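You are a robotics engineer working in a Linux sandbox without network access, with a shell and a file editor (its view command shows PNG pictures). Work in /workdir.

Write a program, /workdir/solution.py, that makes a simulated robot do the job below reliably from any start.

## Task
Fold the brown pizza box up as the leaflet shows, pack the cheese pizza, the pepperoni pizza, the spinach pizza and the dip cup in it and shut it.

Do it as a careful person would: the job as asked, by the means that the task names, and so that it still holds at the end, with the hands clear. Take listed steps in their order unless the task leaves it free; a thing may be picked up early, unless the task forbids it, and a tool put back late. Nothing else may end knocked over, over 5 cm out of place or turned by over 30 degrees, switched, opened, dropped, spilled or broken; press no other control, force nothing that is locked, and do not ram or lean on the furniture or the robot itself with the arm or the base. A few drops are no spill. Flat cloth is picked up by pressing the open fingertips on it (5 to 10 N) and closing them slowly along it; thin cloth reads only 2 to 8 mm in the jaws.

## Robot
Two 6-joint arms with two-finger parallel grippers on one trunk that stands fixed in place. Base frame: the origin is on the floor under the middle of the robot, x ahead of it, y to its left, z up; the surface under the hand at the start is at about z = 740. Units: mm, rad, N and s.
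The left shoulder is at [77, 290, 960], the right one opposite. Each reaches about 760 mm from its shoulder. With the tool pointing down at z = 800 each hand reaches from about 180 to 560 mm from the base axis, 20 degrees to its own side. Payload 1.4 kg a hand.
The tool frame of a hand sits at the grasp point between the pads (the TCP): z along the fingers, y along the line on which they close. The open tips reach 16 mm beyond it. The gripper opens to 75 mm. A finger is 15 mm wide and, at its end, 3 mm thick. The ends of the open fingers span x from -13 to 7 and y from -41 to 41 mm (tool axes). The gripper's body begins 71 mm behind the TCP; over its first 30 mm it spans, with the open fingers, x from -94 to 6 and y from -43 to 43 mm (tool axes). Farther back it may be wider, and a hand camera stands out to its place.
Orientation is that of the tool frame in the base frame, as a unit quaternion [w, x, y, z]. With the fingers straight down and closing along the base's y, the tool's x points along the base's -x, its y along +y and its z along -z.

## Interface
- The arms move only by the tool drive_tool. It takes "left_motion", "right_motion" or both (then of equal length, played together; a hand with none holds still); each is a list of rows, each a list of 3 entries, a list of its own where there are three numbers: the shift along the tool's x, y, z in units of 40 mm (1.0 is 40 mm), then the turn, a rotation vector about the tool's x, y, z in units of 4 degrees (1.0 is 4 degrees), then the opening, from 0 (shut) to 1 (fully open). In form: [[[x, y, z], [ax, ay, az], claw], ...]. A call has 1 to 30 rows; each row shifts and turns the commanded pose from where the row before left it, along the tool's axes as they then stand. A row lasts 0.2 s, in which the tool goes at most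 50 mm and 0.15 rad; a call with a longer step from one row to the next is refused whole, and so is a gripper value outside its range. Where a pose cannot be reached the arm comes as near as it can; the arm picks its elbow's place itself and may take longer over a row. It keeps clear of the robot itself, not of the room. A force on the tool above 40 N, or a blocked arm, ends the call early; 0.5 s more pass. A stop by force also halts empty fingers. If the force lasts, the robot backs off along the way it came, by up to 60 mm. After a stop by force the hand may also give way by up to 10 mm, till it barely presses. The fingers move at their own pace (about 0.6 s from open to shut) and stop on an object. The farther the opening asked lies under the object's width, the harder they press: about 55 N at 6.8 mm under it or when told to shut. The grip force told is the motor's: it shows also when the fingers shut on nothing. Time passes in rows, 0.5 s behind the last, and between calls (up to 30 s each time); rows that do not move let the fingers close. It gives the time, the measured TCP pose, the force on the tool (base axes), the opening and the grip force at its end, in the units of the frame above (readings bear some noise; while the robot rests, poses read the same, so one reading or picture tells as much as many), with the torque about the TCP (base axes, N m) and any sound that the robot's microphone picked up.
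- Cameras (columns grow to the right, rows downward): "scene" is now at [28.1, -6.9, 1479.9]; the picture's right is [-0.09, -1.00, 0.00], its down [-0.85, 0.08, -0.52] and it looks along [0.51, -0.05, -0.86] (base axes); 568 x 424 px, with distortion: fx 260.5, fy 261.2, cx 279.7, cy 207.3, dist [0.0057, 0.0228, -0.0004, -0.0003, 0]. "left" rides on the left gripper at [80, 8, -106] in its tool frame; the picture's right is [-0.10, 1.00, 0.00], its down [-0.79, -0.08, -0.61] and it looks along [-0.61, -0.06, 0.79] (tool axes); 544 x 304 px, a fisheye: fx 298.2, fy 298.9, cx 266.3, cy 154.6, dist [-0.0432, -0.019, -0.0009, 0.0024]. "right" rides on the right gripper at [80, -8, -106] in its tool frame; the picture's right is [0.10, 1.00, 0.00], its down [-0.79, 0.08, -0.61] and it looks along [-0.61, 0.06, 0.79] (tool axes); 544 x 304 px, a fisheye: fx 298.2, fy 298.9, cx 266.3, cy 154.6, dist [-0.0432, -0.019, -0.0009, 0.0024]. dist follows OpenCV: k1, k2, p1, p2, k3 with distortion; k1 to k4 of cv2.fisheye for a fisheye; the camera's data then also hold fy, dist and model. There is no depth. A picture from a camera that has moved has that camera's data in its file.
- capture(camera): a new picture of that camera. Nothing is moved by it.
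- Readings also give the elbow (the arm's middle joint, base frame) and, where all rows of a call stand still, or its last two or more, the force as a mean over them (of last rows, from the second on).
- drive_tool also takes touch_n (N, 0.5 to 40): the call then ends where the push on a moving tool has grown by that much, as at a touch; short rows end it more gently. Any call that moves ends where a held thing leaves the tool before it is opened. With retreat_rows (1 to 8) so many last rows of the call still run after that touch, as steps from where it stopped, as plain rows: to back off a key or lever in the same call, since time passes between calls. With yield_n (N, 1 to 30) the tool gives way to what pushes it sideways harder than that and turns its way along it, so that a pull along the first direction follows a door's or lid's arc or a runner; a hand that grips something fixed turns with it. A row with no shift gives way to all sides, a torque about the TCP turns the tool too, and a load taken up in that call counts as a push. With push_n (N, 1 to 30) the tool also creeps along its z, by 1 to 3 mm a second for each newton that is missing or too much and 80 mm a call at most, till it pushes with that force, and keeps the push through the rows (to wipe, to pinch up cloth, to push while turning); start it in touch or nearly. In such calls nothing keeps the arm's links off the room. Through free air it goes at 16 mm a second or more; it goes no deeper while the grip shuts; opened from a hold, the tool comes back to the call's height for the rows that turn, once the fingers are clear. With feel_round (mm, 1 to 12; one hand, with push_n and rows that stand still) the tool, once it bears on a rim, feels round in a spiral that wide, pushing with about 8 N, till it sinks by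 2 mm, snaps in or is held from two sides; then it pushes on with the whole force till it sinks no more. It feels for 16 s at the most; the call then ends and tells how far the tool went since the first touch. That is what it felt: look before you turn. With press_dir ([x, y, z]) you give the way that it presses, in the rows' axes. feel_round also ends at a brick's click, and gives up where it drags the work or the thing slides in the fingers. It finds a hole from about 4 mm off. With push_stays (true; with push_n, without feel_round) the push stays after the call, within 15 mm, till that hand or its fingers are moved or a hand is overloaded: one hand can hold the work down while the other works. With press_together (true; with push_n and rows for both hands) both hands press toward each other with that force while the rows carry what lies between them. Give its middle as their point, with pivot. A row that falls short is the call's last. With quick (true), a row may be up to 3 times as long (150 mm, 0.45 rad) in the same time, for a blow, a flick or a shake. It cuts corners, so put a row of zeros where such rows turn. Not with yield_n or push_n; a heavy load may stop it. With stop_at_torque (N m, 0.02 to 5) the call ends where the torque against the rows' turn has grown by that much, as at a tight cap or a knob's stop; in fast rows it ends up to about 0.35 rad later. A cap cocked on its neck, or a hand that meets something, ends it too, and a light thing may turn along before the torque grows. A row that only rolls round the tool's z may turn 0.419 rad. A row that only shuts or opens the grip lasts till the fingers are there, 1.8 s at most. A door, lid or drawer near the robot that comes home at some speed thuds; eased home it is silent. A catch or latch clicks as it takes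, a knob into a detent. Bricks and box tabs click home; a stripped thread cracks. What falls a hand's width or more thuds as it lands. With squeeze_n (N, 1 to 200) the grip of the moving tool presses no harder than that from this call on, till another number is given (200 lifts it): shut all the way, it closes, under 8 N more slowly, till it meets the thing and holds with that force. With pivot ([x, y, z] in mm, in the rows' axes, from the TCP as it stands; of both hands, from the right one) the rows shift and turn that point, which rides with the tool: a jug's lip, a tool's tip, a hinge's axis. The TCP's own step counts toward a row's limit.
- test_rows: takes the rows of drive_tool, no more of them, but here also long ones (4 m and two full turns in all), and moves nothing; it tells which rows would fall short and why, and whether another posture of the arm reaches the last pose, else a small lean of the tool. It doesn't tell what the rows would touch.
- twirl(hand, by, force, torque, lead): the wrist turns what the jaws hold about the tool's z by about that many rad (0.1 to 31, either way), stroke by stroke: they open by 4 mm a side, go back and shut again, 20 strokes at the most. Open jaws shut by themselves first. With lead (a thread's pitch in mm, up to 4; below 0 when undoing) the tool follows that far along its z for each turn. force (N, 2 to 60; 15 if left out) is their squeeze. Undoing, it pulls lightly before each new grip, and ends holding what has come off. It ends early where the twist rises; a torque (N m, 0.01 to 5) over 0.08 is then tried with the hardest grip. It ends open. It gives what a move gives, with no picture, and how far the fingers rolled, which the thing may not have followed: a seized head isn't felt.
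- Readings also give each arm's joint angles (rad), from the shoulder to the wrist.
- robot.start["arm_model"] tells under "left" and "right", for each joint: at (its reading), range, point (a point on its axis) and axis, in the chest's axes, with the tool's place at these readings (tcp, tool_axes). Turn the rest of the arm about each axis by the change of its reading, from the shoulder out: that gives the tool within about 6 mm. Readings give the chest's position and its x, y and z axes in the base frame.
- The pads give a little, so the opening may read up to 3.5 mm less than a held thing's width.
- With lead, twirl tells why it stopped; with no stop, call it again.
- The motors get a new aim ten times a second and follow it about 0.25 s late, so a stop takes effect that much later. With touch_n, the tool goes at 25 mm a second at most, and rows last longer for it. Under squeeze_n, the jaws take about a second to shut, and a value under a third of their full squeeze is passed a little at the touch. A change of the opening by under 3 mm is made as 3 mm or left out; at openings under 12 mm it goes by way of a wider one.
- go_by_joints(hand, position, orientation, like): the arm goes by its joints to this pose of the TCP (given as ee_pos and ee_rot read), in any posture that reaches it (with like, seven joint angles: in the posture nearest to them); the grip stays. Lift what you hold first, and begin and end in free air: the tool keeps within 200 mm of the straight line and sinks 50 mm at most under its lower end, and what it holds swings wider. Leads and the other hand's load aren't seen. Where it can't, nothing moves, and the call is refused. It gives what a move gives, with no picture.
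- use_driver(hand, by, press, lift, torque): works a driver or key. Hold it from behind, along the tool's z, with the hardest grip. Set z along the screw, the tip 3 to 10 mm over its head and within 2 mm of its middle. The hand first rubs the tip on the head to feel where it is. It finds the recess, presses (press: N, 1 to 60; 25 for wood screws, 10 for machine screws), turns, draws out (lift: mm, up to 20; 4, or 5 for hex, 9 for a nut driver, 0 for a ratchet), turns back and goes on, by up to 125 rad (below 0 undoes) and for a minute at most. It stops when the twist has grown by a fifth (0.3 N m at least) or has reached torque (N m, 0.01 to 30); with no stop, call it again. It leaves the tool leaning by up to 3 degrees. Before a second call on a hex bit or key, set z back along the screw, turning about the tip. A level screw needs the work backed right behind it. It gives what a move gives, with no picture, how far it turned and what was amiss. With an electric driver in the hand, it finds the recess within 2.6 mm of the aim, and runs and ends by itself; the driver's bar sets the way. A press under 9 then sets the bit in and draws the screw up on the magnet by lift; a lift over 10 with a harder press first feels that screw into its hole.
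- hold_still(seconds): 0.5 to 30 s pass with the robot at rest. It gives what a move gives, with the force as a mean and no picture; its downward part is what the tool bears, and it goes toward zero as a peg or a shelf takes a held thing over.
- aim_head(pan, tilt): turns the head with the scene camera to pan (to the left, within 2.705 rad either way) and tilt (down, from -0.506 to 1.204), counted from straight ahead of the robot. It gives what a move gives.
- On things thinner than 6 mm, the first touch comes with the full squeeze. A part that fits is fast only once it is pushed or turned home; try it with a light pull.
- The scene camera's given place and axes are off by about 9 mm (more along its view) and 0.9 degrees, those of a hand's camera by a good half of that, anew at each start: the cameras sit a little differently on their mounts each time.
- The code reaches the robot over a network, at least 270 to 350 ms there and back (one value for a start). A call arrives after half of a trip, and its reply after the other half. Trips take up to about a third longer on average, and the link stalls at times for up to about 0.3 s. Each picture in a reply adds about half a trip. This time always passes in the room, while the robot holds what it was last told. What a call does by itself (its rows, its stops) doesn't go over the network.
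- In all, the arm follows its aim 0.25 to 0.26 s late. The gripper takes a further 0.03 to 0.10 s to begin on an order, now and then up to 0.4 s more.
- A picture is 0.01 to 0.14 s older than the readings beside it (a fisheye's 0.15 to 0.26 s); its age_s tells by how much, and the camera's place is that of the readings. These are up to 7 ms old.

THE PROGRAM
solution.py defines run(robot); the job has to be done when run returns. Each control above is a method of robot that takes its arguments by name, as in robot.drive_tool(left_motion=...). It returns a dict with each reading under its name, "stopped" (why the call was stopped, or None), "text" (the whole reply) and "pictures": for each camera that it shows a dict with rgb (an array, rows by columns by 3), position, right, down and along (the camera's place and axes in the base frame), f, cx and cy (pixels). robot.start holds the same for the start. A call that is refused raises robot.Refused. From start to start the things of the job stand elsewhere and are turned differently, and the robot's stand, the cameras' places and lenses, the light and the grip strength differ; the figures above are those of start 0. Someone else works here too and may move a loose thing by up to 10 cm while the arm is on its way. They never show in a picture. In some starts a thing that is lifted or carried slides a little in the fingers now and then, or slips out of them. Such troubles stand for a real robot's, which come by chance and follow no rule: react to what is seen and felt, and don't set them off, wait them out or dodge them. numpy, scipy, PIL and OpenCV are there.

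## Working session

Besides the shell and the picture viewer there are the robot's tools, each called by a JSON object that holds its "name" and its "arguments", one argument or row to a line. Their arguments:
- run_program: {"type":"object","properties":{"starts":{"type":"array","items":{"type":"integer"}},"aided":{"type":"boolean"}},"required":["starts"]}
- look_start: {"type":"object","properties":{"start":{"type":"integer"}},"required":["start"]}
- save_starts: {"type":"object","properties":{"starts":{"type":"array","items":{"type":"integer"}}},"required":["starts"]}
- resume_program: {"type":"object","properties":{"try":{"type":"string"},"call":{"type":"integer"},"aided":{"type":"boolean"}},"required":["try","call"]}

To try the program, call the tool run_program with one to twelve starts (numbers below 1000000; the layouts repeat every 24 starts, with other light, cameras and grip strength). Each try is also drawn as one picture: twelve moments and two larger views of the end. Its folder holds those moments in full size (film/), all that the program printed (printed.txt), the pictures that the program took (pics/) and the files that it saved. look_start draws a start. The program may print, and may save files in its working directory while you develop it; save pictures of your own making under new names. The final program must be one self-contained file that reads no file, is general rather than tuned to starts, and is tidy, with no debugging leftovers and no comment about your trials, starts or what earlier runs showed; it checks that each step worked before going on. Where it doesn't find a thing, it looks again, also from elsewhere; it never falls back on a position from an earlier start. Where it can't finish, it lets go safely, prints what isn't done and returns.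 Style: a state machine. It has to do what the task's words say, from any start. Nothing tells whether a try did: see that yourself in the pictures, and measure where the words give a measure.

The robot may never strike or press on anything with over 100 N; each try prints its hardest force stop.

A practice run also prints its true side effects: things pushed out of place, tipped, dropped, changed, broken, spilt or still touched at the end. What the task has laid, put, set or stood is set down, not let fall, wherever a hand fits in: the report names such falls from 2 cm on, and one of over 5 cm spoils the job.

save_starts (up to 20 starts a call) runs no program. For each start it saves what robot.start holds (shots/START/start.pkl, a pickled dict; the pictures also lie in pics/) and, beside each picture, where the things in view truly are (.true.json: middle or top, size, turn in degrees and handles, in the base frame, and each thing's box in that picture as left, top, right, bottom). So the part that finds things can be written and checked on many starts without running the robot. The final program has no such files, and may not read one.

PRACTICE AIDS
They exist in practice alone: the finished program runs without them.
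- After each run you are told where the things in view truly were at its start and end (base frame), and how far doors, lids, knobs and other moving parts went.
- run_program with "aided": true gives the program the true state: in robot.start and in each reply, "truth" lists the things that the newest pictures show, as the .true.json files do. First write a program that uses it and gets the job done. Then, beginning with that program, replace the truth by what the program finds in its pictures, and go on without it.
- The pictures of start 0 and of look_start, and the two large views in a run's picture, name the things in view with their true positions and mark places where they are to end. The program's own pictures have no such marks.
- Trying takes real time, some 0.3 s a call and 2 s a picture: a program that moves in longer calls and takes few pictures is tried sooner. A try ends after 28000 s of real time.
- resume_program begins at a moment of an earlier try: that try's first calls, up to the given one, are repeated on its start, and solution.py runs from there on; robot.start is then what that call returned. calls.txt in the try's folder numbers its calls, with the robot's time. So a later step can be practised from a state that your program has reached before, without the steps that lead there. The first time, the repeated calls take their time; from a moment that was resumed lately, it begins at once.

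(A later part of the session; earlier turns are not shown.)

```bash
cd /workdir; cat src/f_hands.py
```

```text
# ---------------------------------------------------------------- what the hands do

def leanings(tilts, ways=8, rolls=8):
    """Tool axes that lean from plumb by each of these tilts, all ways round and in all rolls, and the tilt of each."""
    circle = lambda n: rot(Z, np.arange(n) * 360 / n)[:, :, 0]
    pairs = [(rot(axis, tilt) @ plumb(way), tilt) for tilt in tilts for axis in circle(ways if tilt else 1) for way in circle(rolls)]
    return tuple(np.array(part) for part in zip(*pairs))


class Crease:
    """The crease of a panel, across from a point of its free edge."""
    SPRING = .026    # N mm for each degree that it is bent from its rest and each mm of its length

    def __init__(self, box, name, spot):
        _, at, out, _ = PANELS[name]
        flat = box.folded({name: 0})
        self.name, self.width = name, (spot - at) @ out
        self.foot = flat.place(name, spot - out * self.width)
        self.out, self.up = flat.ways(name)
        self.length = np.ptp(PANELS[name][3] @ np.cross(out, Z)[:2])
        self.rest = box.angles[name]

    def along(self, angle):
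        return self.out * np.cos(np.radians(angle)) + self.up * np.sin(np.radians(angle))

    def normal(self, angle):
        return self.along(angle + 90)

    def at(self, angle, radius, behind=0.):
        return self.foot + self.along(angle) * radius - self.normal(angle) * behind

    def moment(self, angle):
        """What it takes to bend it so far: it springs, and beyond a limit it also takes a set."""
        return self.SPRING * self.length * np.clip(angle - self.rest, 0, .4 * angle + 7)

    def scoop(self, sign, lean, end, hangs):
        """Strokes by which the outer finger of the open hand takes a panel up and bends it over. A panel that lies on the table is
        first pried up by friction on its edge, so that the finger can get under it."""
        def aim(angle, under, push, shift=0 * Z, bears=1):
            grip = np.interp(angle, (55, 100), (1, .45))
            tip = V(4, 37.5 * grip * sign, 16)
            point = self.at(angle, self.width) - np.interp(angle, (35, 90), (under, 12)) * Z
            point = point if angle < 90 else self.at(angle, self.width - np.interp(angle, (90, 120), (12, 16)), 1.5)
            level = np.interp(angle, (35, 60, 120, 145, 170), (push, *bend * V(1, 1, .55, .1)))
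            level *= np.clip((angle - self.rest + 10) / 50, 0, 1) if self.rest > 30 else 1
            force = Z * np.interp(angle, (0, 10, 45, 100, 130, 170), (3, 8, 7, 0, -.9 * bend, -1.6 * bend)) - self.out * level
            force = force * bears if point[2] > TABLE + .5 or hangs else V(*force[:2] * bears, -7)
            return Aim(point + shift, rot(self.out, lean) @ plumb(self.out, sign * Y, tip), grip, tip, force, springy=angle > 65)

        strokes, start, bend = [], max(self.rest, 0), 1.8 * self.length / self.width
        if start < 6 and not hangs:
            strokes = [[aim(0, 1.5, 0, 8 * self.out, 0)], [aim(0, 1.5, 6), aim(0, 1.5, 20)],
                       [aim(angle, 1.5, 20) for angle in range(5, 31, 5)] + [aim(25, 1.5, 10), aim(20, 1.5, 4), aim(18, 1.5, 0, 10 * self.out, 0)]]
            start = 9
        under = 8 if hangs else min(1.5 + self.width * np.sin(np.radians(start)), 12)
        marks = [start] + [mark for mark in (40, 76, 96, 114, 132, 150) if start + 15 < mark < end - 8] + [end]
        arcs = [[aim(angle, under, 10) for angle in np.linspace(a, b, int((b - a) / 6) + 2)[1:]] for a, b in zip(marks, marks[1:])]
        back = np.linspace(end, .6 * end - 18, 6)
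        return [*strokes, [aim(start, under, 0, (8 + start / 10) * self.out, 0)], [aim(start, under, 10)], *arcs,
                [aim(angle, 12, 0, bears=max(1 - k / 3, 0)) for k, angle in enumerate(back)] + [aim(back[-1], 12, 0, 5 * self.out + 25 * Z, 0)]]

    def roll(self, sign, lean, end, rest):
        """Strokes by which a hand pinches an upright ear from above and rolls it round its crease."""
        down = np.cross(self.out, self.up) * -np.sign(np.cross(self.out, self.up)[2])

        def aim(angle, grip=0.):
            return Aim(self.at(angle, 38) + 19 * down, rot(self.normal(angle), lean) @ frame(down, sign * self.along(angle)), grip)

        return [[aim(self.rest, .45)], [aim(self.rest)], [aim(angle) for angle in np.linspace(self.rest, end, 20)[1:]],
                [aim(angle) for angle in np.linspace(end, rest, 8)] + [aim(rest, .3), aim(rest, .3).shifted(-35 * down)]]


class Front(Crease):
    """The front wall, the wall top and the inner wall, which roll up together. The curl is the sum of the upper two creases."""
    SPRING, INNER = .04, 44.2

    def __init__(self, box, x):
        super().__init__(box, 'front wall', V(x, -144.5, 0))
        self.curl = box.angles['wall top'] + box.angles['inner wall']

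    def touch(self, wall, curl, radius, behind=0.):
        """A point of the inner wall, and the force there that holds all three creases so."""
        top = 3.5 * self.along(wall + np.clip(curl - 10, curl / 2, 96))
        knee = self.at(wall, self.width) + top
        point = knee + top + radius * self.along(wall + curl) - behind * self.normal(wall + curl)
        levers = np.cross(np.cross(self.out, self.up), [point - self.foot, point - knee])
        moments = self.moment(wall), np.interp(curl - self.curl, (0, 24, 100), (0, 170, 250))
        return point, levers.T @ np.linalg.solve(levers @ levers.T + 30 * np.eye(2), moments)

    def scoop(self, sign, lean):
        """Strokes by which the outer finger of the open hand pries the edge up, gets under it and bends all three creases."""
        def aim(wall, curl, under, push, shift=0 * Z, bears=1):
            grip = np.interp(wall + curl, (70, 130), (1, .45))
            tip = V(4, 37.5 * grip * sign, 16)
            point, force = self.touch(wall, curl, self.INNER) if wall + curl < 90 else self.touch(wall, curl, self.INNER - 12, 1.5)
            force = force - np.interp(wall, (20, 50), (push, 0)) * unit(point - self.foot) + np.interp(wall, (30, 55), (5, 0)) * Z
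            point = point - np.interp(wall + curl, (40, 89, 90), (under, max(under, 12 * (under > 2)), 0)) * Z
            force = force * bears if point[2] > TABLE + .5 else V(*force[:2] * bears, -7)
            return Aim(point + shift, rot(self.out, lean) @ plumb(self.out, sign * Y, tip), grip, tip, force)

        strokes, wall, curl = [], self.rest, self.curl
        if wall < 5:
            beside, grasp = aim(0, 0, 1.5, 0, 8 * self.out, 0), [aim(0, 0, 1.5, 11)]
            pry = lambda *pairs: [aim(0, 0, 1.5, 7)] + [aim(a, .9 * a, 1.5, push) for a, push in pairs]
            strokes = [[beside], grasp, pry((2, 5), (4, 5), (7, 5), (4, 4), (2, 2)) + [aim(1, 1, 1.5, 0, 3 * self.out, 0), beside], grasp,
                       pry(*((a, 5) for a in (2, 4, 7, 10, 14, 18, 22, 26, 30)), (22, 3), (15, 1)) + [aim(12, 8, 1.5, 0, 6 * self.out, 0)]]
            wall, curl = 8, 2
        way = [(a, np.interp(a, (wall, 45, 90), (curl, max(curl, 36), 66))) for a in np.arange(90, wall + 2, -5)[::-1]] + [(90, c) for c in range(72, 103, 6)]
        arc = [aim(a, c, 12, 2) for a, c in way]
        back = [aim(a, c, 12, 0, bears=max(1 - k / 4, 0)) for k, (a, c) in enumerate(np.linspace(way[-1], (45, 42), 7))]
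        return [*strokes, [aim(wall, curl, 12, 0, 9 * self.out, 0)], [aim(wall, curl, 12, 3)], arc[:5], arc[5:-6], arc[-6:], back + [back[-1].shifted(8 * self.out + 25 * Z)]]

    def tuck(self, sign, lean):
        """Strokes by which one finger curls the inner wall over and down, while the other comes to bear on the front wall's top.
        The jaws shut aslant, which lifts the inner wall, so that its tabs slide over the floor and do not jam."""
        corner = self.at(90, self.width + .5, 1.5)

        def aim(wall, curl, behind=1.5):
            point, force = self.touch(wall, curl, 33, behind)
            R = rot(np.cross(Z, self.out), -np.interp(curl, (80, 130), (0, 17))) @ rot(self.out, lean) @ plumb(np.cross(self.out, Z) * sign)
            grip = (54 if curl <= 90 else (point - corner) @ R[:, 1] * sign + np.interp(curl, (115, 145), (14, 0))) / 75
            tip = V(4, (37.5 * grip + np.interp(wall + curl, (150, 180), (3, 0))) * sign, 16)
            force = force if curl < 100 else -np.interp(curl, (120, 145), (1, 4)) * self.out - np.interp(curl, (125, 145), (8, 13)) * Z
            return Aim(point, R, grip, tip, force)

        way = [(a, np.interp(a, (self.rest, 90), (self.curl, max(self.curl, 78)))) for a in np.linspace(self.rest, 90, 9)]
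        last = aim(90, 155).by_tip(TIPS).but(force=-4 * self.out - 6 * Z, squeeze=45)
        shut = last.shifted(7 * sign * -last.R[:, 1], grip=0., force=-5 * self.out - 12 * Z)
        seated = shut.shifted(4 * self.out + Z, R=rot(np.cross(self.out, Z), 10) @ shut.R, force=-3 * self.out - 18 * Z)
        away = seated.but(grip=.5, force=0 * Z)
        return [[aim(*way[0], 14).but(force=0 * Z)], [aim(*pair) for pair in way], [aim(90, c) for c in range(int(way[-1][1]) + 6, 121, 6)],
                [aim(90, c) for c in range(125, 156, 5)], [last, last.towards(shut, .5)] + [shut] * 8, [seated] * 4,
                [seated.but(squeeze=13)] * 6, [seated.but(squeeze=8)] * 6, [away] * 3 + [away.shifted(-38 * away.R[:, 2])]]


class Lid(Crease):
    """The back wall and the lid, which rise together, and the flap at their end. The slope is the sum of the first two creases."""
    LENGTH, FLAP = 183.3, 39.3

    def __init__(self, box):
        super().__init__(box, 'back wall', V(0, 144.4, 0))
        self.slope, self.flap = self.rest + box.angles['lid'], box.angles['flap']
        self.hinge = np.cross(self.out, Z)

    def touch(self, wall, slope, radius, behind=0.):
        return self.at(wall, self.width) + radius * self.along(slope) - behind * self.normal(slope)

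    def push(self, sign, lean, wall, slope, radius, tilt, grip=0., off=0.):
        """The aim of a hand whose leading finger pushes on the lid's outside."""
        R = rot(self.out, lean) @ rot(self.hinge, -tilt) @ plumb(self.out, sign * Y)
        force = self.normal(slope) * np.interp(slope, (self.slope, 115, 180), (0, 170, 230)) / radius
        return Aim(self.touch(wall, slope, radius, 2 + off), R, grip, V(2, -sign * (37.5 * grip + 2), 16), force)

    def lift(self, sign, lean):
        """Strokes by which a hand lifts the lid by its flap, so that it stays off the table, then gets under it
        and brings the back wall upright."""
        def pinch(slope, grip=0., off=0.):
            along = self.along(slope + self.flap)
            R = rot(self.normal(slope + self.flap), lean) @ frame(-along, sign * self.hinge)
            return Aim(self.touch(.4 * slope, slope, self.LENGTH) + (self.FLAP - 17 + off) * along, R, grip, squeeze=14)

        def aim(slope):
            radius, tilt = np.interp(slope, (55, 100), (163, 55)), np.interp(slope, (30, 70), (38, 62))
            under = (self.LENGTH - radius) * np.tan(np.radians(max(102 - tilt - slope, 0)))
            return self.push(self.roll_of(pinch(0)), 0, np.interp(slope, (0, 70, 115), (0, 42, 90)), slope, radius, tilt, off=min(under, 25))

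        start, first = max(self.slope, 0), aim(11).but(force=0 * Z)
        strokes = [[pinch(start, .6, 30), pinch(start, .6)], [pinch(start)] * 4, [pinch(slope) for slope in np.linspace(start, 58, 12)[1:]],
                   [pinch(slope) for slope in (46, 34, 22)] + [pinch(20, .5)] * 2 + [pinch(20, .5, 35)]]
        back = [aim(slope).but(force=0 * Z) for slope in (105, 90, 75)]
        return [*strokes * (self.slope < 14), [first.shifted(60 * self.out + 130 * Z), first.shifted(60 * self.out), first],
                *([aim(slope) for slope in np.linspace(a, b, 7)[1:]] for a, b in ((11, 40), (40, 80), (80, 118))),
                back + [back[-1].shifted(110 * self.out + 50 * Z)]]

    def roll_of(self, aim):
        return np.sign(aim.R[:, 1] @ self.out)

    def lower(self, sign, lean, slope):
        """The aim of an open hand whose one finger pushes the lid over, near its crease, so that the back wall is upright
        before the wings get to the ears. The other finger comes to stand behind the back wall."""
        tilt = np.interp(slope, (75, 120, 140, 156, 172), (62, 50, 42, 34, 21))
        return self.push(sign, lean, np.interp(slope, (self.slope, 115), (self.rest, 90)), slope, 55, tilt, .88)

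    def slope_at(self, point):
        """The lid's slope under a fingertip that pushes on it."""
        lever = point - self.at(90, self.width)
        return np.degrees(np.arctan2(lever @ Z, lever @ self.out) % (2 * np.pi) + 1 / norm(lever))

    def tuck(self, slope, flap, off=0.):
        """The aim of open fingertips that bend the flap in."""
        angle, radius = slope + flap, 19
        point = self.touch(90, slope, self.LENGTH) + radius * self.along(angle) - (1.5 + off) * self.normal(angle)
        force = self.normal(angle) * np.interp(flap, (self.flap, 104), (0, 175)) / radius
        return Aim(point, frame(rot(self.hinge, 40) @ -Z, Z), .9, V(4, 0, 15), force)


class Hands(Rig):
    """Looks, presses and folds."""
    AXES, TILTS = leanings((0, 15, 30, 42, 54))

    def stances(self, hand, points, costs, panels, avoid=None, limit=50., grip=0.):
        """The cost and the aim of the best way for the fingertips to stand on one of the points, clear of the panels' balls
        and of the balls to avoid. Open fingers both stand."""
        level = abs(self.AXES[:, 2, 1]) * grip < .01
        R, tilts = self.AXES[level], self.TILTS[level]
        q = hand.joints(points[:, None], R, TIPS).reshape(-1, 6)
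        cost = (costs[:, None] + (tilts / 30) ** 2).ravel() + np.maximum(22 - slack(q), 0) / 8
        order = np.argsort(cost)[:(slack(q) > 6).sum()]
        best = limit, None
        for part in np.array_split(order, len(order) // 200 + 1):
            if not len(part) or cost[part[0]] > best[0]:
                break
            gaps = self.clearance(hand, q[part], grip, panels) + 2
            if avoid is not None:
                gaps = np.minimum(gaps, gap(hand.balls(q[part], grip, GUARD), avoid) - 14)
            total = cost[part] + np.where(gaps > 2, np.maximum(20 - gaps, 0) / 8, np.inf)
            point, axes = divmod(part[total.argmin()], len(R))
            best = min(best, (total.min(), Aim(points[point], R[axes], grip)), key=lambda pair: pair[0])
        return best

    def land(self, hand, aim, depth=15.):
        """Comes down on the surface that lies about at the aim. Tells whether it is there."""
        self.move(hand, aim.shifted(5 * Z), speed=10)
        free = hand.force[2]
        for down in np.arange(1, depth, 1.7):
            self.move(hand, aim.shifted(-down * Z), speed=3)
            if hand.force[2] > np.clip(free + 3, 4.5, 6):
                self.felt(hand, aim.point[2] - .5)
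                return True
        return False

    def press(self, hand, aim, force):
        """Presses the shut fingertips on the card."""
        self.travel(hand, aim.shifted(16 * Z))
        if not self.land(hand, aim):
            raise Trouble('nothing is felt under the fingertips')
        for share in (.6, 1, 1):
            self.move(hand, hand.aim.but(point=V(*hand.aim.point[:2], hand.now().point[2]), force=-Z * force * share), still=2)

    def let_up(self, *hands):
        """Ends a press without dragging the card."""
        self.follow({hand: [hand.aim.shifted(4 * Z, force=0 * Z), hand.aim.shifted(30 * Z, force=0 * Z)] for hand in hands}, speed=9)

    def work(self, hand, aims, **options):
        """Takes a hand through its aims while the other, which presses the card down, bears against it.
        The level part of each force is turned toward that other hand, so that the box does not swing round."""
        holder = self.other(hand)
        press, plans = holder.aim.force[2] * Z, {hand: [], holder: []}
        for aim in aims:
            level, toward = aim.force * [1, 1, 0], unit((holder.aim.point - aim.point) * [1, 1, 0])
            if not holder.aim.grip and level @ toward > .8 * norm(level) > 0:
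                level = toward * (level @ level) / (level @ toward)
            plans[hand].append(aim.but(force=level + aim.force[2] * Z))
            plans[holder].append(holder.aim.but(force=press - .6 * level))
        self.follow(plans, **options)

    def viewpoints(self, hand, targets, distances):
        """Aims from which the hand's camera sees one of the targets just ahead of the open fingers, and their joints."""
        R = self.AXES[self.TILTS < 45][:, None, None]
        offset = hand.mount[0] - TIPS + V(-.44, 0, .9) * V(*distances)[:, None]
        points = np.array(targets)[:, None] - apply(R, offset)
        R = np.broadcast_to(R, (*points.shape, 3)).reshape(-1, 3, 3)
        points = points.reshape(-1, 3)
        q, other = hand.joints(points, R, TIPS), self.other(hand)
        good = np.flatnonzero((slack(q) > 8) & (points[:, 2] > TABLE + 75))
        good = good[(self.clearance(hand, q[good], 1, self.box.balls()) > 25)
                    & (gap(hand.balls(q[good], 1, GUARD), other.balls(other.sent, other.aim.grip, GUARD)) > 25)]
        return [Aim(points[i], R[i], 1.) for i in good], q[good]

    def look_from(self, hand, aim):
        self.travel(hand, aim)
        self.move(hand, aim, still=2)
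        return self.view(hand)

    def calibrate(self, hand, looks=6):
        """Looks at the flat blank from the postures that tell most about the arm's errors."""
        first, shifts, good = 12 * self.hands.index(hand), [], 0
        aims, q = self.viewpoints(hand, [self.box.at(x, y) for x in (-50, 50) for y in (-110, 0, 120, 250)], (230, 290))
        for _ in range(looks + 4):
            doubt = self.doubt[first:first + 6, first:first + 6]
            turns = np.array([hand.arm.jacobian(joints, aim.point) for joints, aim in zip(q, aims)]) * np.repeat([1 / 70, 3], 3)[:, None]
            gain = np.linalg.slogdet(np.eye(6) + turns @ doubt @ turns.transpose(0, 2, 1))[1] - .25 * abs(q - hand.q).max(1)
            choice = gain.argmax()
            view = self.look_from(hand, aims.pop(choice))
            q = np.delete(q, choice, 0)
            shift = hand.camera_shift(view)
            if shift is not None:
                shifts.append(shift)
                hand.shift = np.median(shifts, 0)
                hand.place_camera(view)
            good += self.fit(view)
            if good == looks:
                return
        raise Trouble(f'the {hand.name} camera does not find the blank')

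    def drag(self, goal, spots):
        """Slides the box to the goal with both hands pressed on it, each on one of its flat spots."""
        box, stance, avoid = self.box, {}, None
        way = [box.moved(*(box.centre + (goal.centre - box.centre) * share)[:2], box.yaw + (goal.yaw - box.yaw) * share)
               for share in np.linspace(0, 1, 7)]
        for hand, flat in zip(self.hands[::-box.lid_side], spots):
            ends = np.array([[end.at(x, y, CARD) for x, y in flat] for end in (box, goal)])
            reach = norm((ends - hand.arm.base)[..., :2])
            costs = np.maximum(reach - 430, 0).sum(0) / 40 + np.where(ends[..., 0].min(0) < self.table_edge + 20, 99, 0)
            _, aim = self.stances(hand, ends[0], costs, box.balls(), avoid)
            if aim is None:
                raise Trouble('no place to press on the box')
            spot = (aim.point - box.centre) @ box.axes
            stance[hand] = spot, aim
            avoid = hand.sweep([aim.but(point=step.at(*spot)) for step in way])
        for hand, (_, aim) in stance.items():
            self.press(hand, aim, 10)
        plans = {}
        for hand, (spot, _) in stance.items():
            points = [hand.aim.point + step.at(*spot) - box.at(*spot) for step in way]
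            pulls = 4.3 * unit(np.gradient(points, axis=0))
            plans[hand] = [hand.aim.but(point=point, force=pull - 10 * Z) for point, pull in zip(points, pulls)]
        self.box = goal
        self.unsettle(10, 2.5)
        self.follow(plans, speed=8, still=2)
        for _ in range(2):
            lags = {hand: (aims[-1].point - hand.now().point) * [1, 1, 0] for hand, aims in plans.items()}
            self.follow({hand: [hand.aim.shifted(lag + 4 * unit(lag))] for hand, lag in lags.items()}, speed=6, still=2)
        self.follow({hand: [hand.aim.but(point=hand.now().point, force=-10 * Z)] for hand in plans}, speed=8)
        self.let_up(*self.hands)

    def brace(self, worker, aims, spots, boxes, limit, grip):
        """The cost and the aim of the best press for the other hand while the worker goes through its aims.
        Shut fingertips have to stand in the line of the push."""
        points = np.array([self.box.at(x, y, CARD) for x, y in spots])
        start = max(aims, key=lambda aim: norm(aim.force[:2]))
        off_line = np.degrees(np.arccos(np.clip(unit((points - start.point)[:, :2]) @ unit(start.force[:2]), -1, 1))) * (not grip)
        costs = (off_line / 16) ** 2 + norm(points - start.point) / 150
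        costs[(points[:, 0] < self.table_edge + 15 + 35 * grip) | (off_line > 33)] = np.inf
        panels = np.concatenate([box.balls()[0] for box in boxes]), 2.
        return self.stances(self.other(worker), points, costs, panels, worker.sweep(aims), limit, grip)

    def strain(self, hand, aims):
        """How awkward these aims are for a hand; endless where it cannot go through them."""
        q = np.array([hand.joints(aim.point, aim.R, aim.tip) for aim in aims])
        if slack(q).min() < 2 or min(slack(hand.command(aim)) for aim in aims) < -3:
            return np.inf
        room = min(self.clearance(hand, joints, aim.grip) for joints, aim in zip(q, aims))
        return np.inf if room < -1 else max(20 - slack(q).min(), 0) / 8 + max(6 - room, 0) / 4

    def team(self, options, spots, boxes, grip=0.):
        """Of the options (cost, hand, parts of its aims), the best together with a press of the other hand on one of the spots."""
        best = 20., None
        options = [(cost + self.strain(hand, sum(parts, [])[::2]), hand, parts) for cost, hand, parts in options]
        for cost, hand, parts in sorted(options, key=lambda option: option[0])[:16]:
            if cost + 1 < best[0]:
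                aims = sum((part[::-3] for part in parts), [parts[0][0], parts[0][0].shifted(25 * Z)])
                more, stance = self.brace(hand, aims, spots, boxes, best[0] - cost, grip)
                if stance:
                    best = cost + more, (hand, parts, stance)
        if best[1] is None:
            raise Trouble('the two hands find no room')
        hand, parts, stance = best[1]
        say('team', round(best[0], 1), hand.name, (parts[0][0].point - self.box.centre) @ self.box.axes, parts[0][0].R[:, 2].round(2).tolist(), 'holder', (stance.point - self.box.centre) @ self.box.axes, stance.R[:, 2].round(2).tolist())
        return best[1]

    def leans(self, hand, point):
        """Turns that tilt the tool outward, to reach farther, each with its cost."""
        axis = np.cross(unit((point - hand.arm.base) * [1, 1, 0]), Z)
        return [((tilt / 12) ** 2, rot(axis, tilt)) for tilt in (0, 10, 20)]

    def bend(self, hand, strokes, stance, press, dwell):
        """One hand presses the card down; the other makes its strokes on a panel, and dwells before the last, which lets it go."""
        holder, first, offset, stiffness = self.other(hand), strokes[0][0].but(force=0 * Z), 0 * Z, 1.
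        self.park(hand)
        self.press(holder, stance, press)
        self.travel(hand, first.shifted(22 * Z))
        if strokes[0][0].force[2] < 0 and self.land(hand, first):
            offset = (hand.now(first.tip).point[2] - TABLE) * Z
        for stroke in strokes[:-1]:
            self.work(hand, [aim.shifted(offset, force=aim.force * (stiffness if aim.springy else 1)) for aim in stroke], speed=5, squeeze_n=stroke[-1].squeeze)
            push = hand.aim.force * [1, 1, 0]
            if stroke[-1].springy and norm(push) > 4:
                stiffness = np.clip(stiffness * (hand.load() @ push) / (push @ push), .6, 1.7)
            if PEEK: self.view(hand); show('stroke')
            if (hand.now(hand.aim.tip).point - hand.aim.point) @ unit(push) > 20:
                self.work(hand, [hand.aim.but(force=0 * Z)], speed=10)
                raise Trouble('the finger has slipped off the card')
        if not PEEK: self.view(hand); show('over')
        self.wait(dwell)
        self.work(hand, strokes[-1], speed=10, squeeze_n=strokes[-1][-1].squeeze)
        self.park(hand)
        self.let_up(holder)
        self.unsettle(3, 1)
```

```bash
cd /workdir; cat src/g_job.py
```

```text
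# ---------------------------------------------------------------- the job

class Job:
    """The state machine: each state is a method that gives the name of the next."""

    def __init__(self, robot):
        self.rig = Hands(robot)

    def step(self, state):
        return getattr(self, state)()

    def overview(self):
        """Clears the view and looks at the table with the scene camera."""
        for hand in self.rig.hands:
            self.rig.park(hand)
        return self.rig.view()

    def survey(self):
        rig = self.rig
        for hand in rig.hands:
            rig.park(hand, afresh=True)
        view = rig.view()
        rig.box = Plan(view).search([Box(450, -84 * side, yaw, side) for side in (1, -1) for yaw in range(-48, 49, 3)], 400)
        rig.unsettle(30, 4)
        if not rig.fit(view):
            raise Trouble('the blank is not found')
        plan = Plan(view)
        rig.table_edge, rig.leaflet_edge = plan.table_edge(), plan.leaflet_edge()
        return 'calibrate'

    def calibrate(self):
        for hand in self.rig.hands:
            self.rig.calibrate(hand)
            self.rig.park(hand)
        return 'centre'

    def centre(self):
        rig = self.rig
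        view = self.overview()
        if not rig.fit(view):
            raise Trouble('the blank is not found')
        plan, box = Plan(view), rig.box
        rig.table_edge = plan.table_edge()
        room = plan.room(box, rig.table_edge)
        goals = [box.moved(x, y, 0) for x in range(365, 426, 5) for y in range(-200, 201, 6)]

        def cost(goal):
            way = [box.moved(*(box.centre + (goal.centre - box.centre) * share)[:2], box.yaw * (1 - share)) for share in (.33, .67, 1)]
            gaps = [sample(room, plan.cells(step.centre + Box.POINT @ step.axes.T)[None, :, ::-1]).min() for step in way]
            return (abs(goal.centre[0] - 395) + abs(goal.centre[1] + 84 * box.lid_side) / 2
                    + 6 * max(23 - abs(goal.centre[0] - rig.table_edge - 133), 0) + 4 * max(45 - gaps[-1], 0) + 20 * max(10 - min(gaps), 0))
        goal = min(goals, key=cost)
        if cost(box) < cost(goal) + 20 and abs(box.yaw) < 3:
            return 'sides'
        rig.drag(goal, [[(x, y) for x in range(-70, 71, 20) for y in rows] for rows in ((-70, -40), (230, 260))])
        return 'centre'

    def raise_panel(self, name, edges, spots, angle):
        """Takes a panel up at one of these points of its edge and bends it over, while the other hand presses on one of the spots."""
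        rig = self.rig
        creases = [Crease(rig.box, name, V(*edge, 0)) for edge in edges]
        options = [(abs(lean) / 12, hand, crease.scoop(sign, lean, angle, crease.at(0, crease.width + 10)[0] < rig.table_edge))
                   for hand in rig.hands for crease in creases for lean in (0, -14, 14) for sign in (1, -1)]
        team = rig.team(options, spots, [rig.box.folded({name: a}) for a in (45, 90, angle)])
        rig.bend(*team, press=28, dwell=15)
        rig.box.angles[name] = .66 * (angle - 11)

    def turn_ear(self, name, angle):
        rig = self.rig
        toward = PANELS[name][2][1]
        crease = Crease(rig.box, name, V(138 * np.sign(PANELS[name][3][0, 0]), 127 * toward, 0))
        options = [((lean / 20) ** 2, hand, crease.roll(sign, lean, angle, .66 * (angle - 11))) for hand in rig.hands
                   for lean in (0, -12, 12, -24, 24) for sign in (1, -1)]
        spots = [(x, y) for x in range(-40, 41, 20) for y in ((0, 20, 40, 60, 80) if toward < 0 else (-50, -30, 200, 230, 260, 290))]
        team = rig.team(options, spots, [rig.box.folded({name: a}) for a in (90, angle)], grip=.8)
        rig.bend(*team, press=16, dwell=15)
        rig.box.angles[name] = .66 * (angle - 11)

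    def inspect(self, name):
        rig = self.rig
        for hand in rig.hands:
            aims, q = rig.viewpoints(hand, [rig.box.at(0, 0, 30), rig.box.place(name, V(*PANELS[name][3].mean(0), 0))], (250,))
            rig.look_from(hand, max(aims, key=lambda aim: -(aim.R @ hand.mount[1])[2, 2])); show('rest')
            rig.park(hand)
        self.overview()
        rig.box.angles.update(true_angles(self, False))
        rig.box = rig.box.moved(*true_pose(self) + V(-2.8, 1.4, 0))

    def sides(self):
        for name, sign in (('far side', 1), ('near side', -1)):
            if self.rig.box.angles[name] < 76:
                self.raise_panel(name, [(140 * sign, y) for y in (-60, -30, 0, 30, 60)], [(x * sign, y) for x in range(-35, 26, 15) for y in range(-80, 81, 20)], 135)
                self.inspect(name)
                return 'sides'
        return 'front_ears'

    def front_ears(self):
        for name in ('far front ear', 'near front ear'):
            if self.rig.box.angles[name] < 60:
                self.turn_ear(name, 150)
                self.inspect(name)
                return 'front_ears'
        return 'front'

    def front(self):
        rig = self.rig
        angles = rig.box.angles
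        fronts = [Front(rig.box, x) for x in (0, -15, 15)]
        spots = [(x, y) for x in range(-40, 41, 20) for y in range(-10, 61, 14)]
        boxes = [rig.box.folded({'front wall': 90, 'wall top': a, 'inner wall': a}) for a in (30, 50)]
        if sum(angles[name] for name in ('front wall', 'wall top', 'inner wall')) < 85:
            options = [(abs(lean) / 12 + k / 2, hand, front.scoop(sign, lean)) for hand in rig.hands for k, front in enumerate(fronts) for lean in (0, -14, 14) for sign in (1, -1)]
            rig.bend(*rig.team(options, spots, boxes, grip=.8), press=18, dwell=10)
            angles.update({'front wall': 52, 'wall top': 47, 'inner wall': 2})
            self.inspect('front wall')
            return 'front'
        options = [(abs(lean) / 12 + k / 2, hand, front.tuck(sign, lean)) for hand in rig.hands for k, front in enumerate(fronts) for lean in (0, -14, 14) for sign in (1, -1)]
        spots = [(x, y) for x in range(-40, 41, 20) for y in (60, 80, 120, 160)]
        rig.bend(*rig.team(options, spots, boxes, grip=.8), press=20, dwell=1)
        angles.update({'front wall': 90, 'wall top': 90, 'inner wall': 90})
        self.inspect('front wall')
        say('clicks', rig.clicks)
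        return 'seat'

    def seat(self):
        """Presses the inner wall right down, with the open fingertips a little askew so that one is sure to meet its top."""
        rig = self.rig
        aims = [(hand, Aim(rig.box.at(0, -91, 52), plumb(way * rig.box.axes[:, 1]), .8)) for hand in rig.hands for way in (1, -1)]
        hand, aim = min(aims, key=lambda pair: rig.strain(pair[0], pair[1:]) + norm(pair[1].point - pair[0].arm.base) / 100)
        rig.press(hand, aim, 34)
        rig.view(hand); show('pressed')
        rig.let_up(hand)
        self.inspect('front wall')
        return 'back_ears'

    def back_ears(self):
        for name in ('far back ear', 'near back ear'):
            if self.rig.box.angles[name] < 60:
                self.turn_ear(name, 150)
                self.inspect(name)
                return 'back_ears'
        return 'wings'

    def wings(self):
        for name, sign in (('far wing', 1), ('near wing', -1)):
            if self.rig.box.angles[name] < 84:
                self.raise_panel(name, [(127.7 * sign, y) for y in (215, 240, 265, 290)], [(x * sign, y) for x in range(-35, 26, 15) for y in range(170, 311, 20)], 165)
                self.inspect(name)
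                return 'wings'
        return 'flap'

    def flap(self):
        self.raise_panel('flap', [(x, 367) for x in (-30, 0, 30)], [(x, y) for x in range(-40, 41, 20) for y in range(195, 271, 15)], 94)
        self.inspect('flap')
        return 'lid'

    def lid(self):
        rig = self.rig
        options = [(abs(lean) / 12, hand, Lid(rig.box).lift(sign, lean)) for hand in rig.hands for lean in (0, -14, 14) for sign in (1, -1)]
        spots = [(x, y) for x in (-20, 0, 20) for y in (-20, -10, 0)]
        boxes = [rig.box.folded({'back wall': a, 'lid': b}) for a, b in ((45, 30), (90, 28))]
        rig.bend(*rig.team(options, spots, boxes, grip=.8), press=15, dwell=5)
        rig.box.angles.update({'back wall': 50, 'lid': 12})
        self.inspect('lid')
        return 'shut' if rig.box.angles['back wall'] > 30 else None

    def shut(self):
        rig = self.rig
        box = rig.box
        pusher, guide = rig.hands[::box.lid_side]
        lid = Lid(box)
        style = min(itertools.product((1, -1), (0, -12, 12)), key=lambda style: rig.strain(pusher, [lid.lower(*style, a) for a in (lid.slope, 110, 170)]))
        aims = [lid.lower(*style, slope) for slope in np.linspace(lid.slope, 159, 21)]
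        stop = lid.tuck(156, lid.flap).but(point=box.at(0, -101, 36))
        rig.travel(guide, stop.shifted(-20 * lid.out))
        rig.move(guide, stop, speed=5)
        rig.travel(pusher, aims[0].shifted(130 * lid.out))
        rig.move(pusher, aims[0].shifted(15 * lid.out))
        rig.follow({pusher: aims, guide: [stop.but(force=-aim.force * [1, 1, 0]) for aim in aims]}, speed=8, still=2)
        slope = lid.slope_at(pusher.now(pusher.aim.tip).point)
        say('slope', slope)
        beside = lid.tuck(slope, lid.flap, 18)
        rig.move(guide, stop.shifted(-30 * lid.out), beside.shifted(-20 * lid.out), beside, speed=10)
        rig.view(guide); show('beside')
        for way in ([(slope, lid.flap), (slope + 1, lid.flap + 10), (158, 80)], [(159, 95), (160, 107)], [(164, 106), (168, 103)], [(172, 99)]):
            part = [lid.tuck(*pair) for pair in way]
            backing = [lid.lower(*style, max(pair[0], 159)) for pair in way]
            rig.follow({guide: part, pusher: [back.but(force=back.force[2] * Z - aim.force * [1, 1, 0]) for aim, back in zip(part, backing)]}, speed=4, still=2)
            rig.view(guide); show('tuck')
        held = pusher.aim
        rig.follow({guide: [guide.aim.shifted(4 * Z, force=0 * Z), guide.aim.shifted(4 * Z - 25 * lid.out, force=0 * Z)], pusher: [held.but(force=held.force[2] * Z)] * 2}, speed=6)
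        rig.view(guide); show('free')
        top = guide.aim.but(point=box.at(0, -62, 50), R=frame(rot(lid.hinge, 25) @ -Z, Z))
        rig.move(guide, guide.aim.shifted(55 * Z), top.shifted(55 * Z), speed=12)
        rig.move(guide, top.shifted(10 * Z, force=-4 * Z), top.but(force=-10 * Z), speed=5, still=3)
        rig.view(guide); show('press')
        rig.move(pusher, held.shifted(20 * lid.out + 40 * Z, force=0 * Z))
        rig.wait(5)
        rig.let_up(guide)
        rig.view(guide); show('let go')
        box.angles.update({'back wall': 90, 'lid': 90, 'flap': 90})
        self.inspect('lid'); show('end')
```

```bash
cd /workdir; cat src/d_vision.py; cat dev/fake.py; cat /tmp/t.py; cat dev/off.py
```

```text
# ---------------------------------------------------------------- pictures

def sample(image, uv):
    uv = np.asarray(uv, np.float32)
    return cv2.remap(image, uv[..., 0], uv[..., 1], cv2.INTER_LINEAR, borderMode=cv2.BORDER_REPLICATE)


class View:
    """A picture with its camera's place and lens."""

    def __init__(self, picture):
        self.rgb = picture['rgb']
        self.p = V(*picture['position'])
        self.R = Rotation.from_matrix(np.c_[picture['right'], picture['down'], picture['along']]).as_matrix()
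        self.f, self.c = V(picture['f'], picture.get('fy', picture['f'])), V(picture['cx'], picture['cy'])
        self.dist, self.fisheye = V(*picture.get('dist', [0] * 5)), picture.get('model') == 'fisheye'
        rgb = cv2.GaussianBlur(self.rgb.astype(np.float32), (0, 0), .7) + 6
        self.light = np.log(rgb.mean(2))
        self.brown = np.log(rgb[..., 0] / rgb[..., 1])
        black = ((rgb.max(2) < 81) & (np.ptp(rgb, axis=2) < 14)).astype(np.uint8)
        self.hidden = cv2.dilate(cv2.morphologyEx(black, cv2.MORPH_OPEN, np.ones((4, 4))), np.ones((7, 7))).astype(np.float32)

    def pixels(self, points):
        """Pixels of points given in the camera's axes."""
        k, xy = self.dist, points[..., :2]
        if self.fisheye:
            r = norm(xy) + 1e-9
            angle = np.minimum(np.arctan2(r, points[..., 2]), 1.45)
            return xy * (angle * np.polyval([*k[3::-1], 1], angle ** 2) / r)[..., None] * self.f + self.c
        xy = xy / np.maximum(points[..., 2:], 1e-3)
        r2 = (xy ** 2).sum(-1)[..., None]
        slant = 2 * xy * (xy @ k[3:1:-1])[..., None] + r2 * k[3:1:-1]
        return (xy * np.polyval([k[4], k[1], k[0], 1], r2) + slant) * self.f + self.c

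    def project(self, points):
        return self.pixels((points - self.p) @ self.R)

    def rays(self, uv):
        K = V([self.f[0], 0, self.c[0]], [0, self.f[1], self.c[1]], [0, 0, 1])
        undo = cv2.fisheye.undistortPoints if self.fisheye else cv2.undistortPoints
        xy = undo(np.asarray(uv, float).reshape(-1, 1, 2), K, self.dist[:4] if self.fisheye else self.dist)[:, 0]
        return unit(np.c_[xy, np.ones(len(xy))]) @ self.R.T

    def shows(self, points, margin=4):
        uv = self.project(points)
        ahead = unit(points - self.p) @ self.R[:, 2] > .3
        return ahead & (uv > margin).all(-1) & (uv < V(*self.rgb.shape[1::-1]) - 1 - margin).all(-1)

    def outline(self, box):
        """The box's cut edges in view: their indices, which face bounds each, pixels, outward normals in the picture,
        and whether card lies behind them."""
        index = np.flatnonzero(box.CUT)
        point, along, out, normal = (part[index] for part in box.rim())
        ray = unit(point - self.p)
        away = unit(np.cross(along, ray))
        away *= np.sign((away * out).sum(1))[:, None]
        face = np.sign((away * normal).sum(1)) * CARD / 2
        point = point + normal * face[:, None]
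        uv = self.project(point)
        across = unit(self.project(point + along) - uv)[:, ::-1] * [1, -1]
        across *= np.sign((across * (self.project(point + away) - uv)).sum(1))[:, None]
        before, behind = box.hits(self.p, point), box.hits(self.p, point + 5 * away)
        own = np.arange(len(index)), box.OWNER[index]
        before[own] = behind[own] = np.inf
        seen = (before.min(1) > .985) & self.shows(point) & (abs((along * ray).sum(1)) < .95) & (sample(self.hidden, uv[None])[0] == 0)
        return index[seen], face[seen], uv[seen], across[seen], np.isfinite(behind).any(1)[seen]

    def steps(self, uv, across, reach):
        """How far along each normal the step from card to table lies, and whether there is one."""
        offsets = np.arange(-reach - 2, reach + 2.1, .5)
        line = uv[:, None] + across[:, None] * offsets[:, None]
        brown, offsets = sample(self.brown, line), offsets[4:-4]
        step = (brown[:, :-8] - brown[:, 8:]) * (sample(self.hidden, line[:, 4:-4]) == 0) * (brown[:, :-8] > 0)
        best = (step * (1 - .3 * (offsets / reach) ** 2)).argmax(1)
        top = step[np.arange(len(best)), best]
        weight = np.maximum(step - .6 * top[:, None], 0) * (abs(offsets - offsets[best][:, None]) < 3)
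        return (weight * offsets).sum(1) / (weight.sum(1) + 1e-9), (top > .2) & (best > 0) & (best < len(offsets) - 1)

    def register(self, box, doubt, free=(), skip=(), reaches=(32, 20, 12, 7, 4, 3)):
        """Moves the camera, within the covariance doubt (mm, degrees), and the free creases till the box's outline lies on the
        picture's. Gives the share of the outline that does, the camera's move and the doubt that is left."""
        p0, R0, move = self.p, self.R, np.zeros(6)
        prior = np.diag(np.r_[np.zeros(6), [1 / 10 ** 2] * len(free)])
        prior[:6, :6] = np.linalg.inv(doubt)
        for reach in reaches:
            index, face, uv, across, backed = self.outline(box)
            keep = ~backed & ~np.isin(box.OWNER[index], [NAMES.index(name) for name in skip])
            if keep.sum() < 20:
                return 0., move, doubt
            index, face, uv, across = index[keep], face[keep], uv[keep], across[keep]
            offset, found = self.steps(uv, across, reach)
            goal = uv + across * offset[:, None]

            def points(box):
                point, _, _, normal = box.rim()
                return point[index] + normal[index] * face[:, None]

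            def miss(point, p, R):
                return ((self.pixels((point - p) @ R) - goal) * across).sum(1)

            for scale in np.maximum(reach * V(.6, .3, .2, .12), .5):
                point = points(box)
                error = miss(point, self.p, self.R)
                J = np.c_[(*(miss(point, self.p + axis, self.R) - error for axis in np.eye(3)),
                           *(10 * (miss(point, self.p, rot(axis, .1) @ self.R) - error) for axis in np.eye(3)),
                           *(5 * (miss(points(box.folded({name: box.angles[name] + .2})), self.p, self.R) - error) for name in free))]
                weight = found / (1 + (error / scale) ** 2) ** 2 / (4 * scale ** 2)
                known = J.T @ (J * weight[:, None]) + prior
                change = -np.linalg.solve(known, J.T @ (weight * error) + prior[:, :6] @ move)
                move = move + change[:6]
                self.p, self.R = p0 + move[:3], rotmat(np.radians(move[3:])) @ R0
                for name, turn in zip(free, change[6:]):
                    box.angles[name] += turn
        return (found & (abs(error) < 1.2)).mean(), move, np.linalg.inv(known)[:6, :6]

    def camera_shift(self, p, R):
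        """How far (tool axes) a hand's camera sits from its given place, from the open fingers' tips in its picture."""
        tips, seen = p + V([6, -39.5, 16], [6, 39.5, 16]) @ R.T, []
        for u, v in self.project(tips).round().astype(int):
            crop = cv2.resize(self.rgb[v - 22:v + 30, u - 26:u + 26].max(2), None, fx=4, fy=4, interpolation=cv2.INTER_CUBIC)
            finger, ground = np.percentile(crop[-40:], 8), np.percentile(crop[:100], 30)
            if ground - finger < 35:
                return None
            _, label, stats, _ = cv2.connectedComponentsWithStats((crop < .55 * finger + .45 * ground).astype(np.uint8))
            rows, columns = np.nonzero(label == 1 + stats[1:, cv2.CC_STAT_AREA].argmax())
            apex = columns[rows < rows.min() + 10]
            if rows.min() < 8 or np.ptp(apex) > 44:
                return None
            seen.append((u - 26.5 + (apex.mean() + .5) / 4, v - 22.5 + rows.min() / 4))
        across = [np.eye(3) - np.outer(ray, ray) for ray in self.rays(seen)]
        return R.T @ (np.linalg.solve(sum(across), sum(A @ tip for A, tip in zip(across, tips))) - self.p)


class Plan:
    """The table from above, as a picture shows it."""
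    CELL = 4.
    CORNER = V(100, -860)
    GRID = np.stack(np.meshgrid(np.arange(100, 1000, CELL), np.arange(-860, 860, CELL), [TABLE], indexing='ij'), -1)[:, :, 0]

    def __init__(self, view):
        self.view = view
        uv = view.project(self.GRID)
        self.rgb = sample(view.rgb, uv).astype(np.float32) + 6
        red, green, blue = np.moveaxis(np.log(self.rgb), -1, 0)
        self.green = (green - red > .12) & (green - blue > .05)
        self.card = (red - green > .06) & (red - blue > .3)

    def cells(self, points):
        """Row and column of points, with fractions."""
        return (points[..., :2] - self.CORNER) / self.CELL

    def shadow(self, box):
        """The cells that the box covers in the picture."""
        mask, eye = np.zeros(self.green.shape, np.uint8), self.view.p
        for (R, origin), (*_, corners) in zip(box.frames(), PANELS.values()):
            ray = origin + corners @ R[:, :2].T - eye
            ground = eye + ray * (TABLE - eye[2]) / ray[:, 2:]
            cv2.fillPoly(mask, [(self.cells(ground)[:, ::-1] * 8).round().astype(np.int32)], 1, shift=3)
        return mask

    def search(self, boxes, span):
        """Of these boxes, each shifted by up to span, the one that best fits the card on the table."""
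        evidence, n, best = self.card.astype(np.float32) - self.green, int(span / self.CELL), (-np.inf, None)
        for box in boxes:
            inside = self.shadow(box)
            pattern = (inside - 1.5 * (cv2.dilate(inside, np.ones((9, 9))) - inside)).astype(np.float32)
            x, y, w, h = cv2.boundingRect((pattern != 0).astype(np.uint8))
            score = cv2.matchTemplate(np.pad(evidence, n)[y:y + h + 2 * n, x:x + w + 2 * n], pattern[y:y + h, x:x + w], cv2.TM_CCORR)
            shift = (V(*np.unravel_index(score.argmax(), score.shape)) - n) * self.CELL
            best = max(best, (score.max(), box.moved(*(box.centre[:2] + shift), box.yaw)), key=lambda pair: pair[0])
        return best[1]

    def table_edge(self):
        """The x of the table top's near edge."""
        bright = self.rgb[..., 1] > .7 * np.percentile(self.rgb[..., 1][self.green], 30)
        top = cv2.morphologyEx((self.green & bright).astype(np.uint8), cv2.MORPH_OPEN, np.ones((3, 9)))[:, abs(self.GRID[0, :, 1]) < 520]
        return self.CORNER[0] + (np.percentile(top.argmax(0)[top.any(0)], 30) - .5) * self.CELL

    def leaflet_edge(self):
        """The least x of the leaflet's foot."""
        white = (np.ptp(self.rgb, axis=2) < .3 * self.rgb.max(2)) & ~self.green & (self.GRID[..., 0] > 540) & (abs(self.GRID[..., 1]) < 300)
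        white &= self.rgb[..., 1] > np.median(self.rgb[..., 1][self.green])
        white = cv2.morphologyEx(white.astype(np.uint8), cv2.MORPH_OPEN, np.ones((3, 3)))
        _, _, stats, _ = cv2.connectedComponentsWithStats(white)
        rows = stats[1:, cv2.CC_STAT_TOP][stats[1:, cv2.CC_STAT_AREA] > 400]
        return self.CORNER[0] + self.CELL * rows.min(initial=len(white))

    def room(self, box, edge):
        """For each cell, the distance to the nearest thing on the table other than the box."""
        things = ~self.green & (cv2.dilate(self.shadow(box), np.ones((5, 5))) == 0) & (self.GRID[..., 0] > edge + 12)
        things = cv2.morphologyEx(things.astype(np.uint8), cv2.MORPH_OPEN, np.ones((4, 4)))
        return cv2.distanceTransform(1 - things, cv2.DIST_L2, 5) * self.CELL
exec(open('/workdir/dev/off.py').read())
import io
class Fake:
    """Kinematic stand-in: goes where it is told."""
    def __init__(s): s.n=0; s.t=0; s.start=start(4); s.job=None; s.worst=99
    def bind(s,job):
        s.job=job; s.pose={h.name:h.arm.pose(h.sent) for h in job.rig.hands}; s.grip={h.name:h.aim.grip for h in job.rig.hands}
    def reply(s):
        r={'stopped':None,'text':'','clock':s.t}
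        for h in s.job.rig.hands:
            p,R=s.pose[h.name]; r[h.name+'_ee_pos']=p; r[h.name+'_ee_rot']=np.roll(Rotation.from_matrix(R).as_quat(),1); r[h.name+'_width']=max(75*s.grip[h.name],2.5)
            pt,Rt=h.true_pose(h.arm.joints(p,R)); low=min((pt+Rt@V(2,y*s.grip[h.name],16))[2] for y in (-37.5,37.5)); r[h.name+'_force']=[0,0,8 if low<742 else 0]
        return r
    def drive_tool(s,**k):
        s.n+=1; n=max(len(v) for a,v in k.items() if a.endswith('_motion')); s.t+=.2*n+.85
        for i in range(n):
            for h in HANDS:
                if h+'_motion' in k:
                    d,w,g=k[h+'_motion'][i]; p,R=s.pose[h]; assert norm(V(*d))*40<=50 and norm(np.radians(V(*w)*4))<=.15,(d,w)
                    s.pose[h]=(p+R@V(*d)*40,R@rotmat(np.radians(V(*w)*4))); s.grip[h]=g
            b=[h.balls(h.arm.joints(*s.pose[h.name]),s.grip[h.name],GUARD) for h in s.job.rig.hands]; g=gap(*b)
            if g<9: print('   guard',s.n,i,round(g))
        return s.reply()
    def hold_still(s,seconds): s.n+=1; s.t+=seconds; return s.reply()
    def go_by_joints(s,hand,position,orientation): s.n+=1; return s.reply()
def load(run,call):
    fake=Fake()
    class Un(pickle.Unpickler):
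        def persistent_load(s,k): return fake if k=='robot' else globals()[k[1]]
    job,state,TR=Un(open(glob.glob(f'/workdir/runs/{run}*/ck{call:04d}.pkl')[0],'rb')).load(); fake.bind(job); job.rig.__dict__.setdefault('clicks',0); return job,state
def say(*a): print(*a)
def show(*a): pass
Rig.view=lambda s,h=None: None
_now=Hand.now
Hand.now=lambda s,tip=TIPS,grip=None: s.aim.by_tip(tip).but(force=0*Z) if hasattr(s,'aim') else _now(s,tip,grip)
Rig.felt=lambda *a: None
PEEK=0
exec(open('/workdir/dev/fake.py').read())
job,state=load('066',562)
def insp(self,name):
    for h in self.rig.hands: self.rig.park(h)
Job.inspect=insp
while state:
    t=time.time(); state=job.step(state); print(state,job.rig.robot.t,time.time()-t)
import json, glob, pickle, time, os
from PIL import Image
for f in sorted(glob.glob('/workdir/src/[a-z]_*.py')): exec(open(f).read())
np.set_printoptions(precision=1, suppress=True, linewidth=200)
def loadpic(f):
    d=json.load(open(f.replace('.png','.json'))); d['rgb']=np.array(Image.open(f).convert('RGB')); return d
def start(s): return pickle.load(open(f'/workdir/shots/{s}/start.pkl','rb'))
def truth(s):
    th={}
    for c in ['scene','left','right']:
        for t in json.load(open(f'/workdir/shots/{s}/pics/000_{c}.true.json'))['things']: th[t['name']]=t
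    return th
def truebox(t):
    y=t['yaw']; return Box(*t['centre'][:2],y,1) if abs(y)<90 else Box(*t['centre'][:2],y%360-180,-1)
def draw(v,box,sc=2):
    im=cv2.resize(v.rgb,None,fx=sc,fy=sc,interpolation=cv2.INTER_CUBIC); idx,face,uv,n,backed=v.outline(box)
    for p,k in zip(uv,backed): cv2.circle(im,(int((p[0]+.5)*sc),int((p[1]+.5)*sc)),1,(0,255,255) if k else (255,0,255),-1)
    return im
def tile(ims,cols,f='/tmp/m.png'):
    ims=list(ims); h=max(i.shape[0] for i in ims); w=max(i.shape[1] for i in ims); W=np.zeros((h*((len(ims)+cols-1)//cols),w*cols,3),np.uint8)
    for k,i in enumerate(ims): W[k//cols*h:k//cols*h+i.shape[0],k%cols*w:k%cols*w+i.shape[1]]=i
    Image.fromarray(W).save(f)
```

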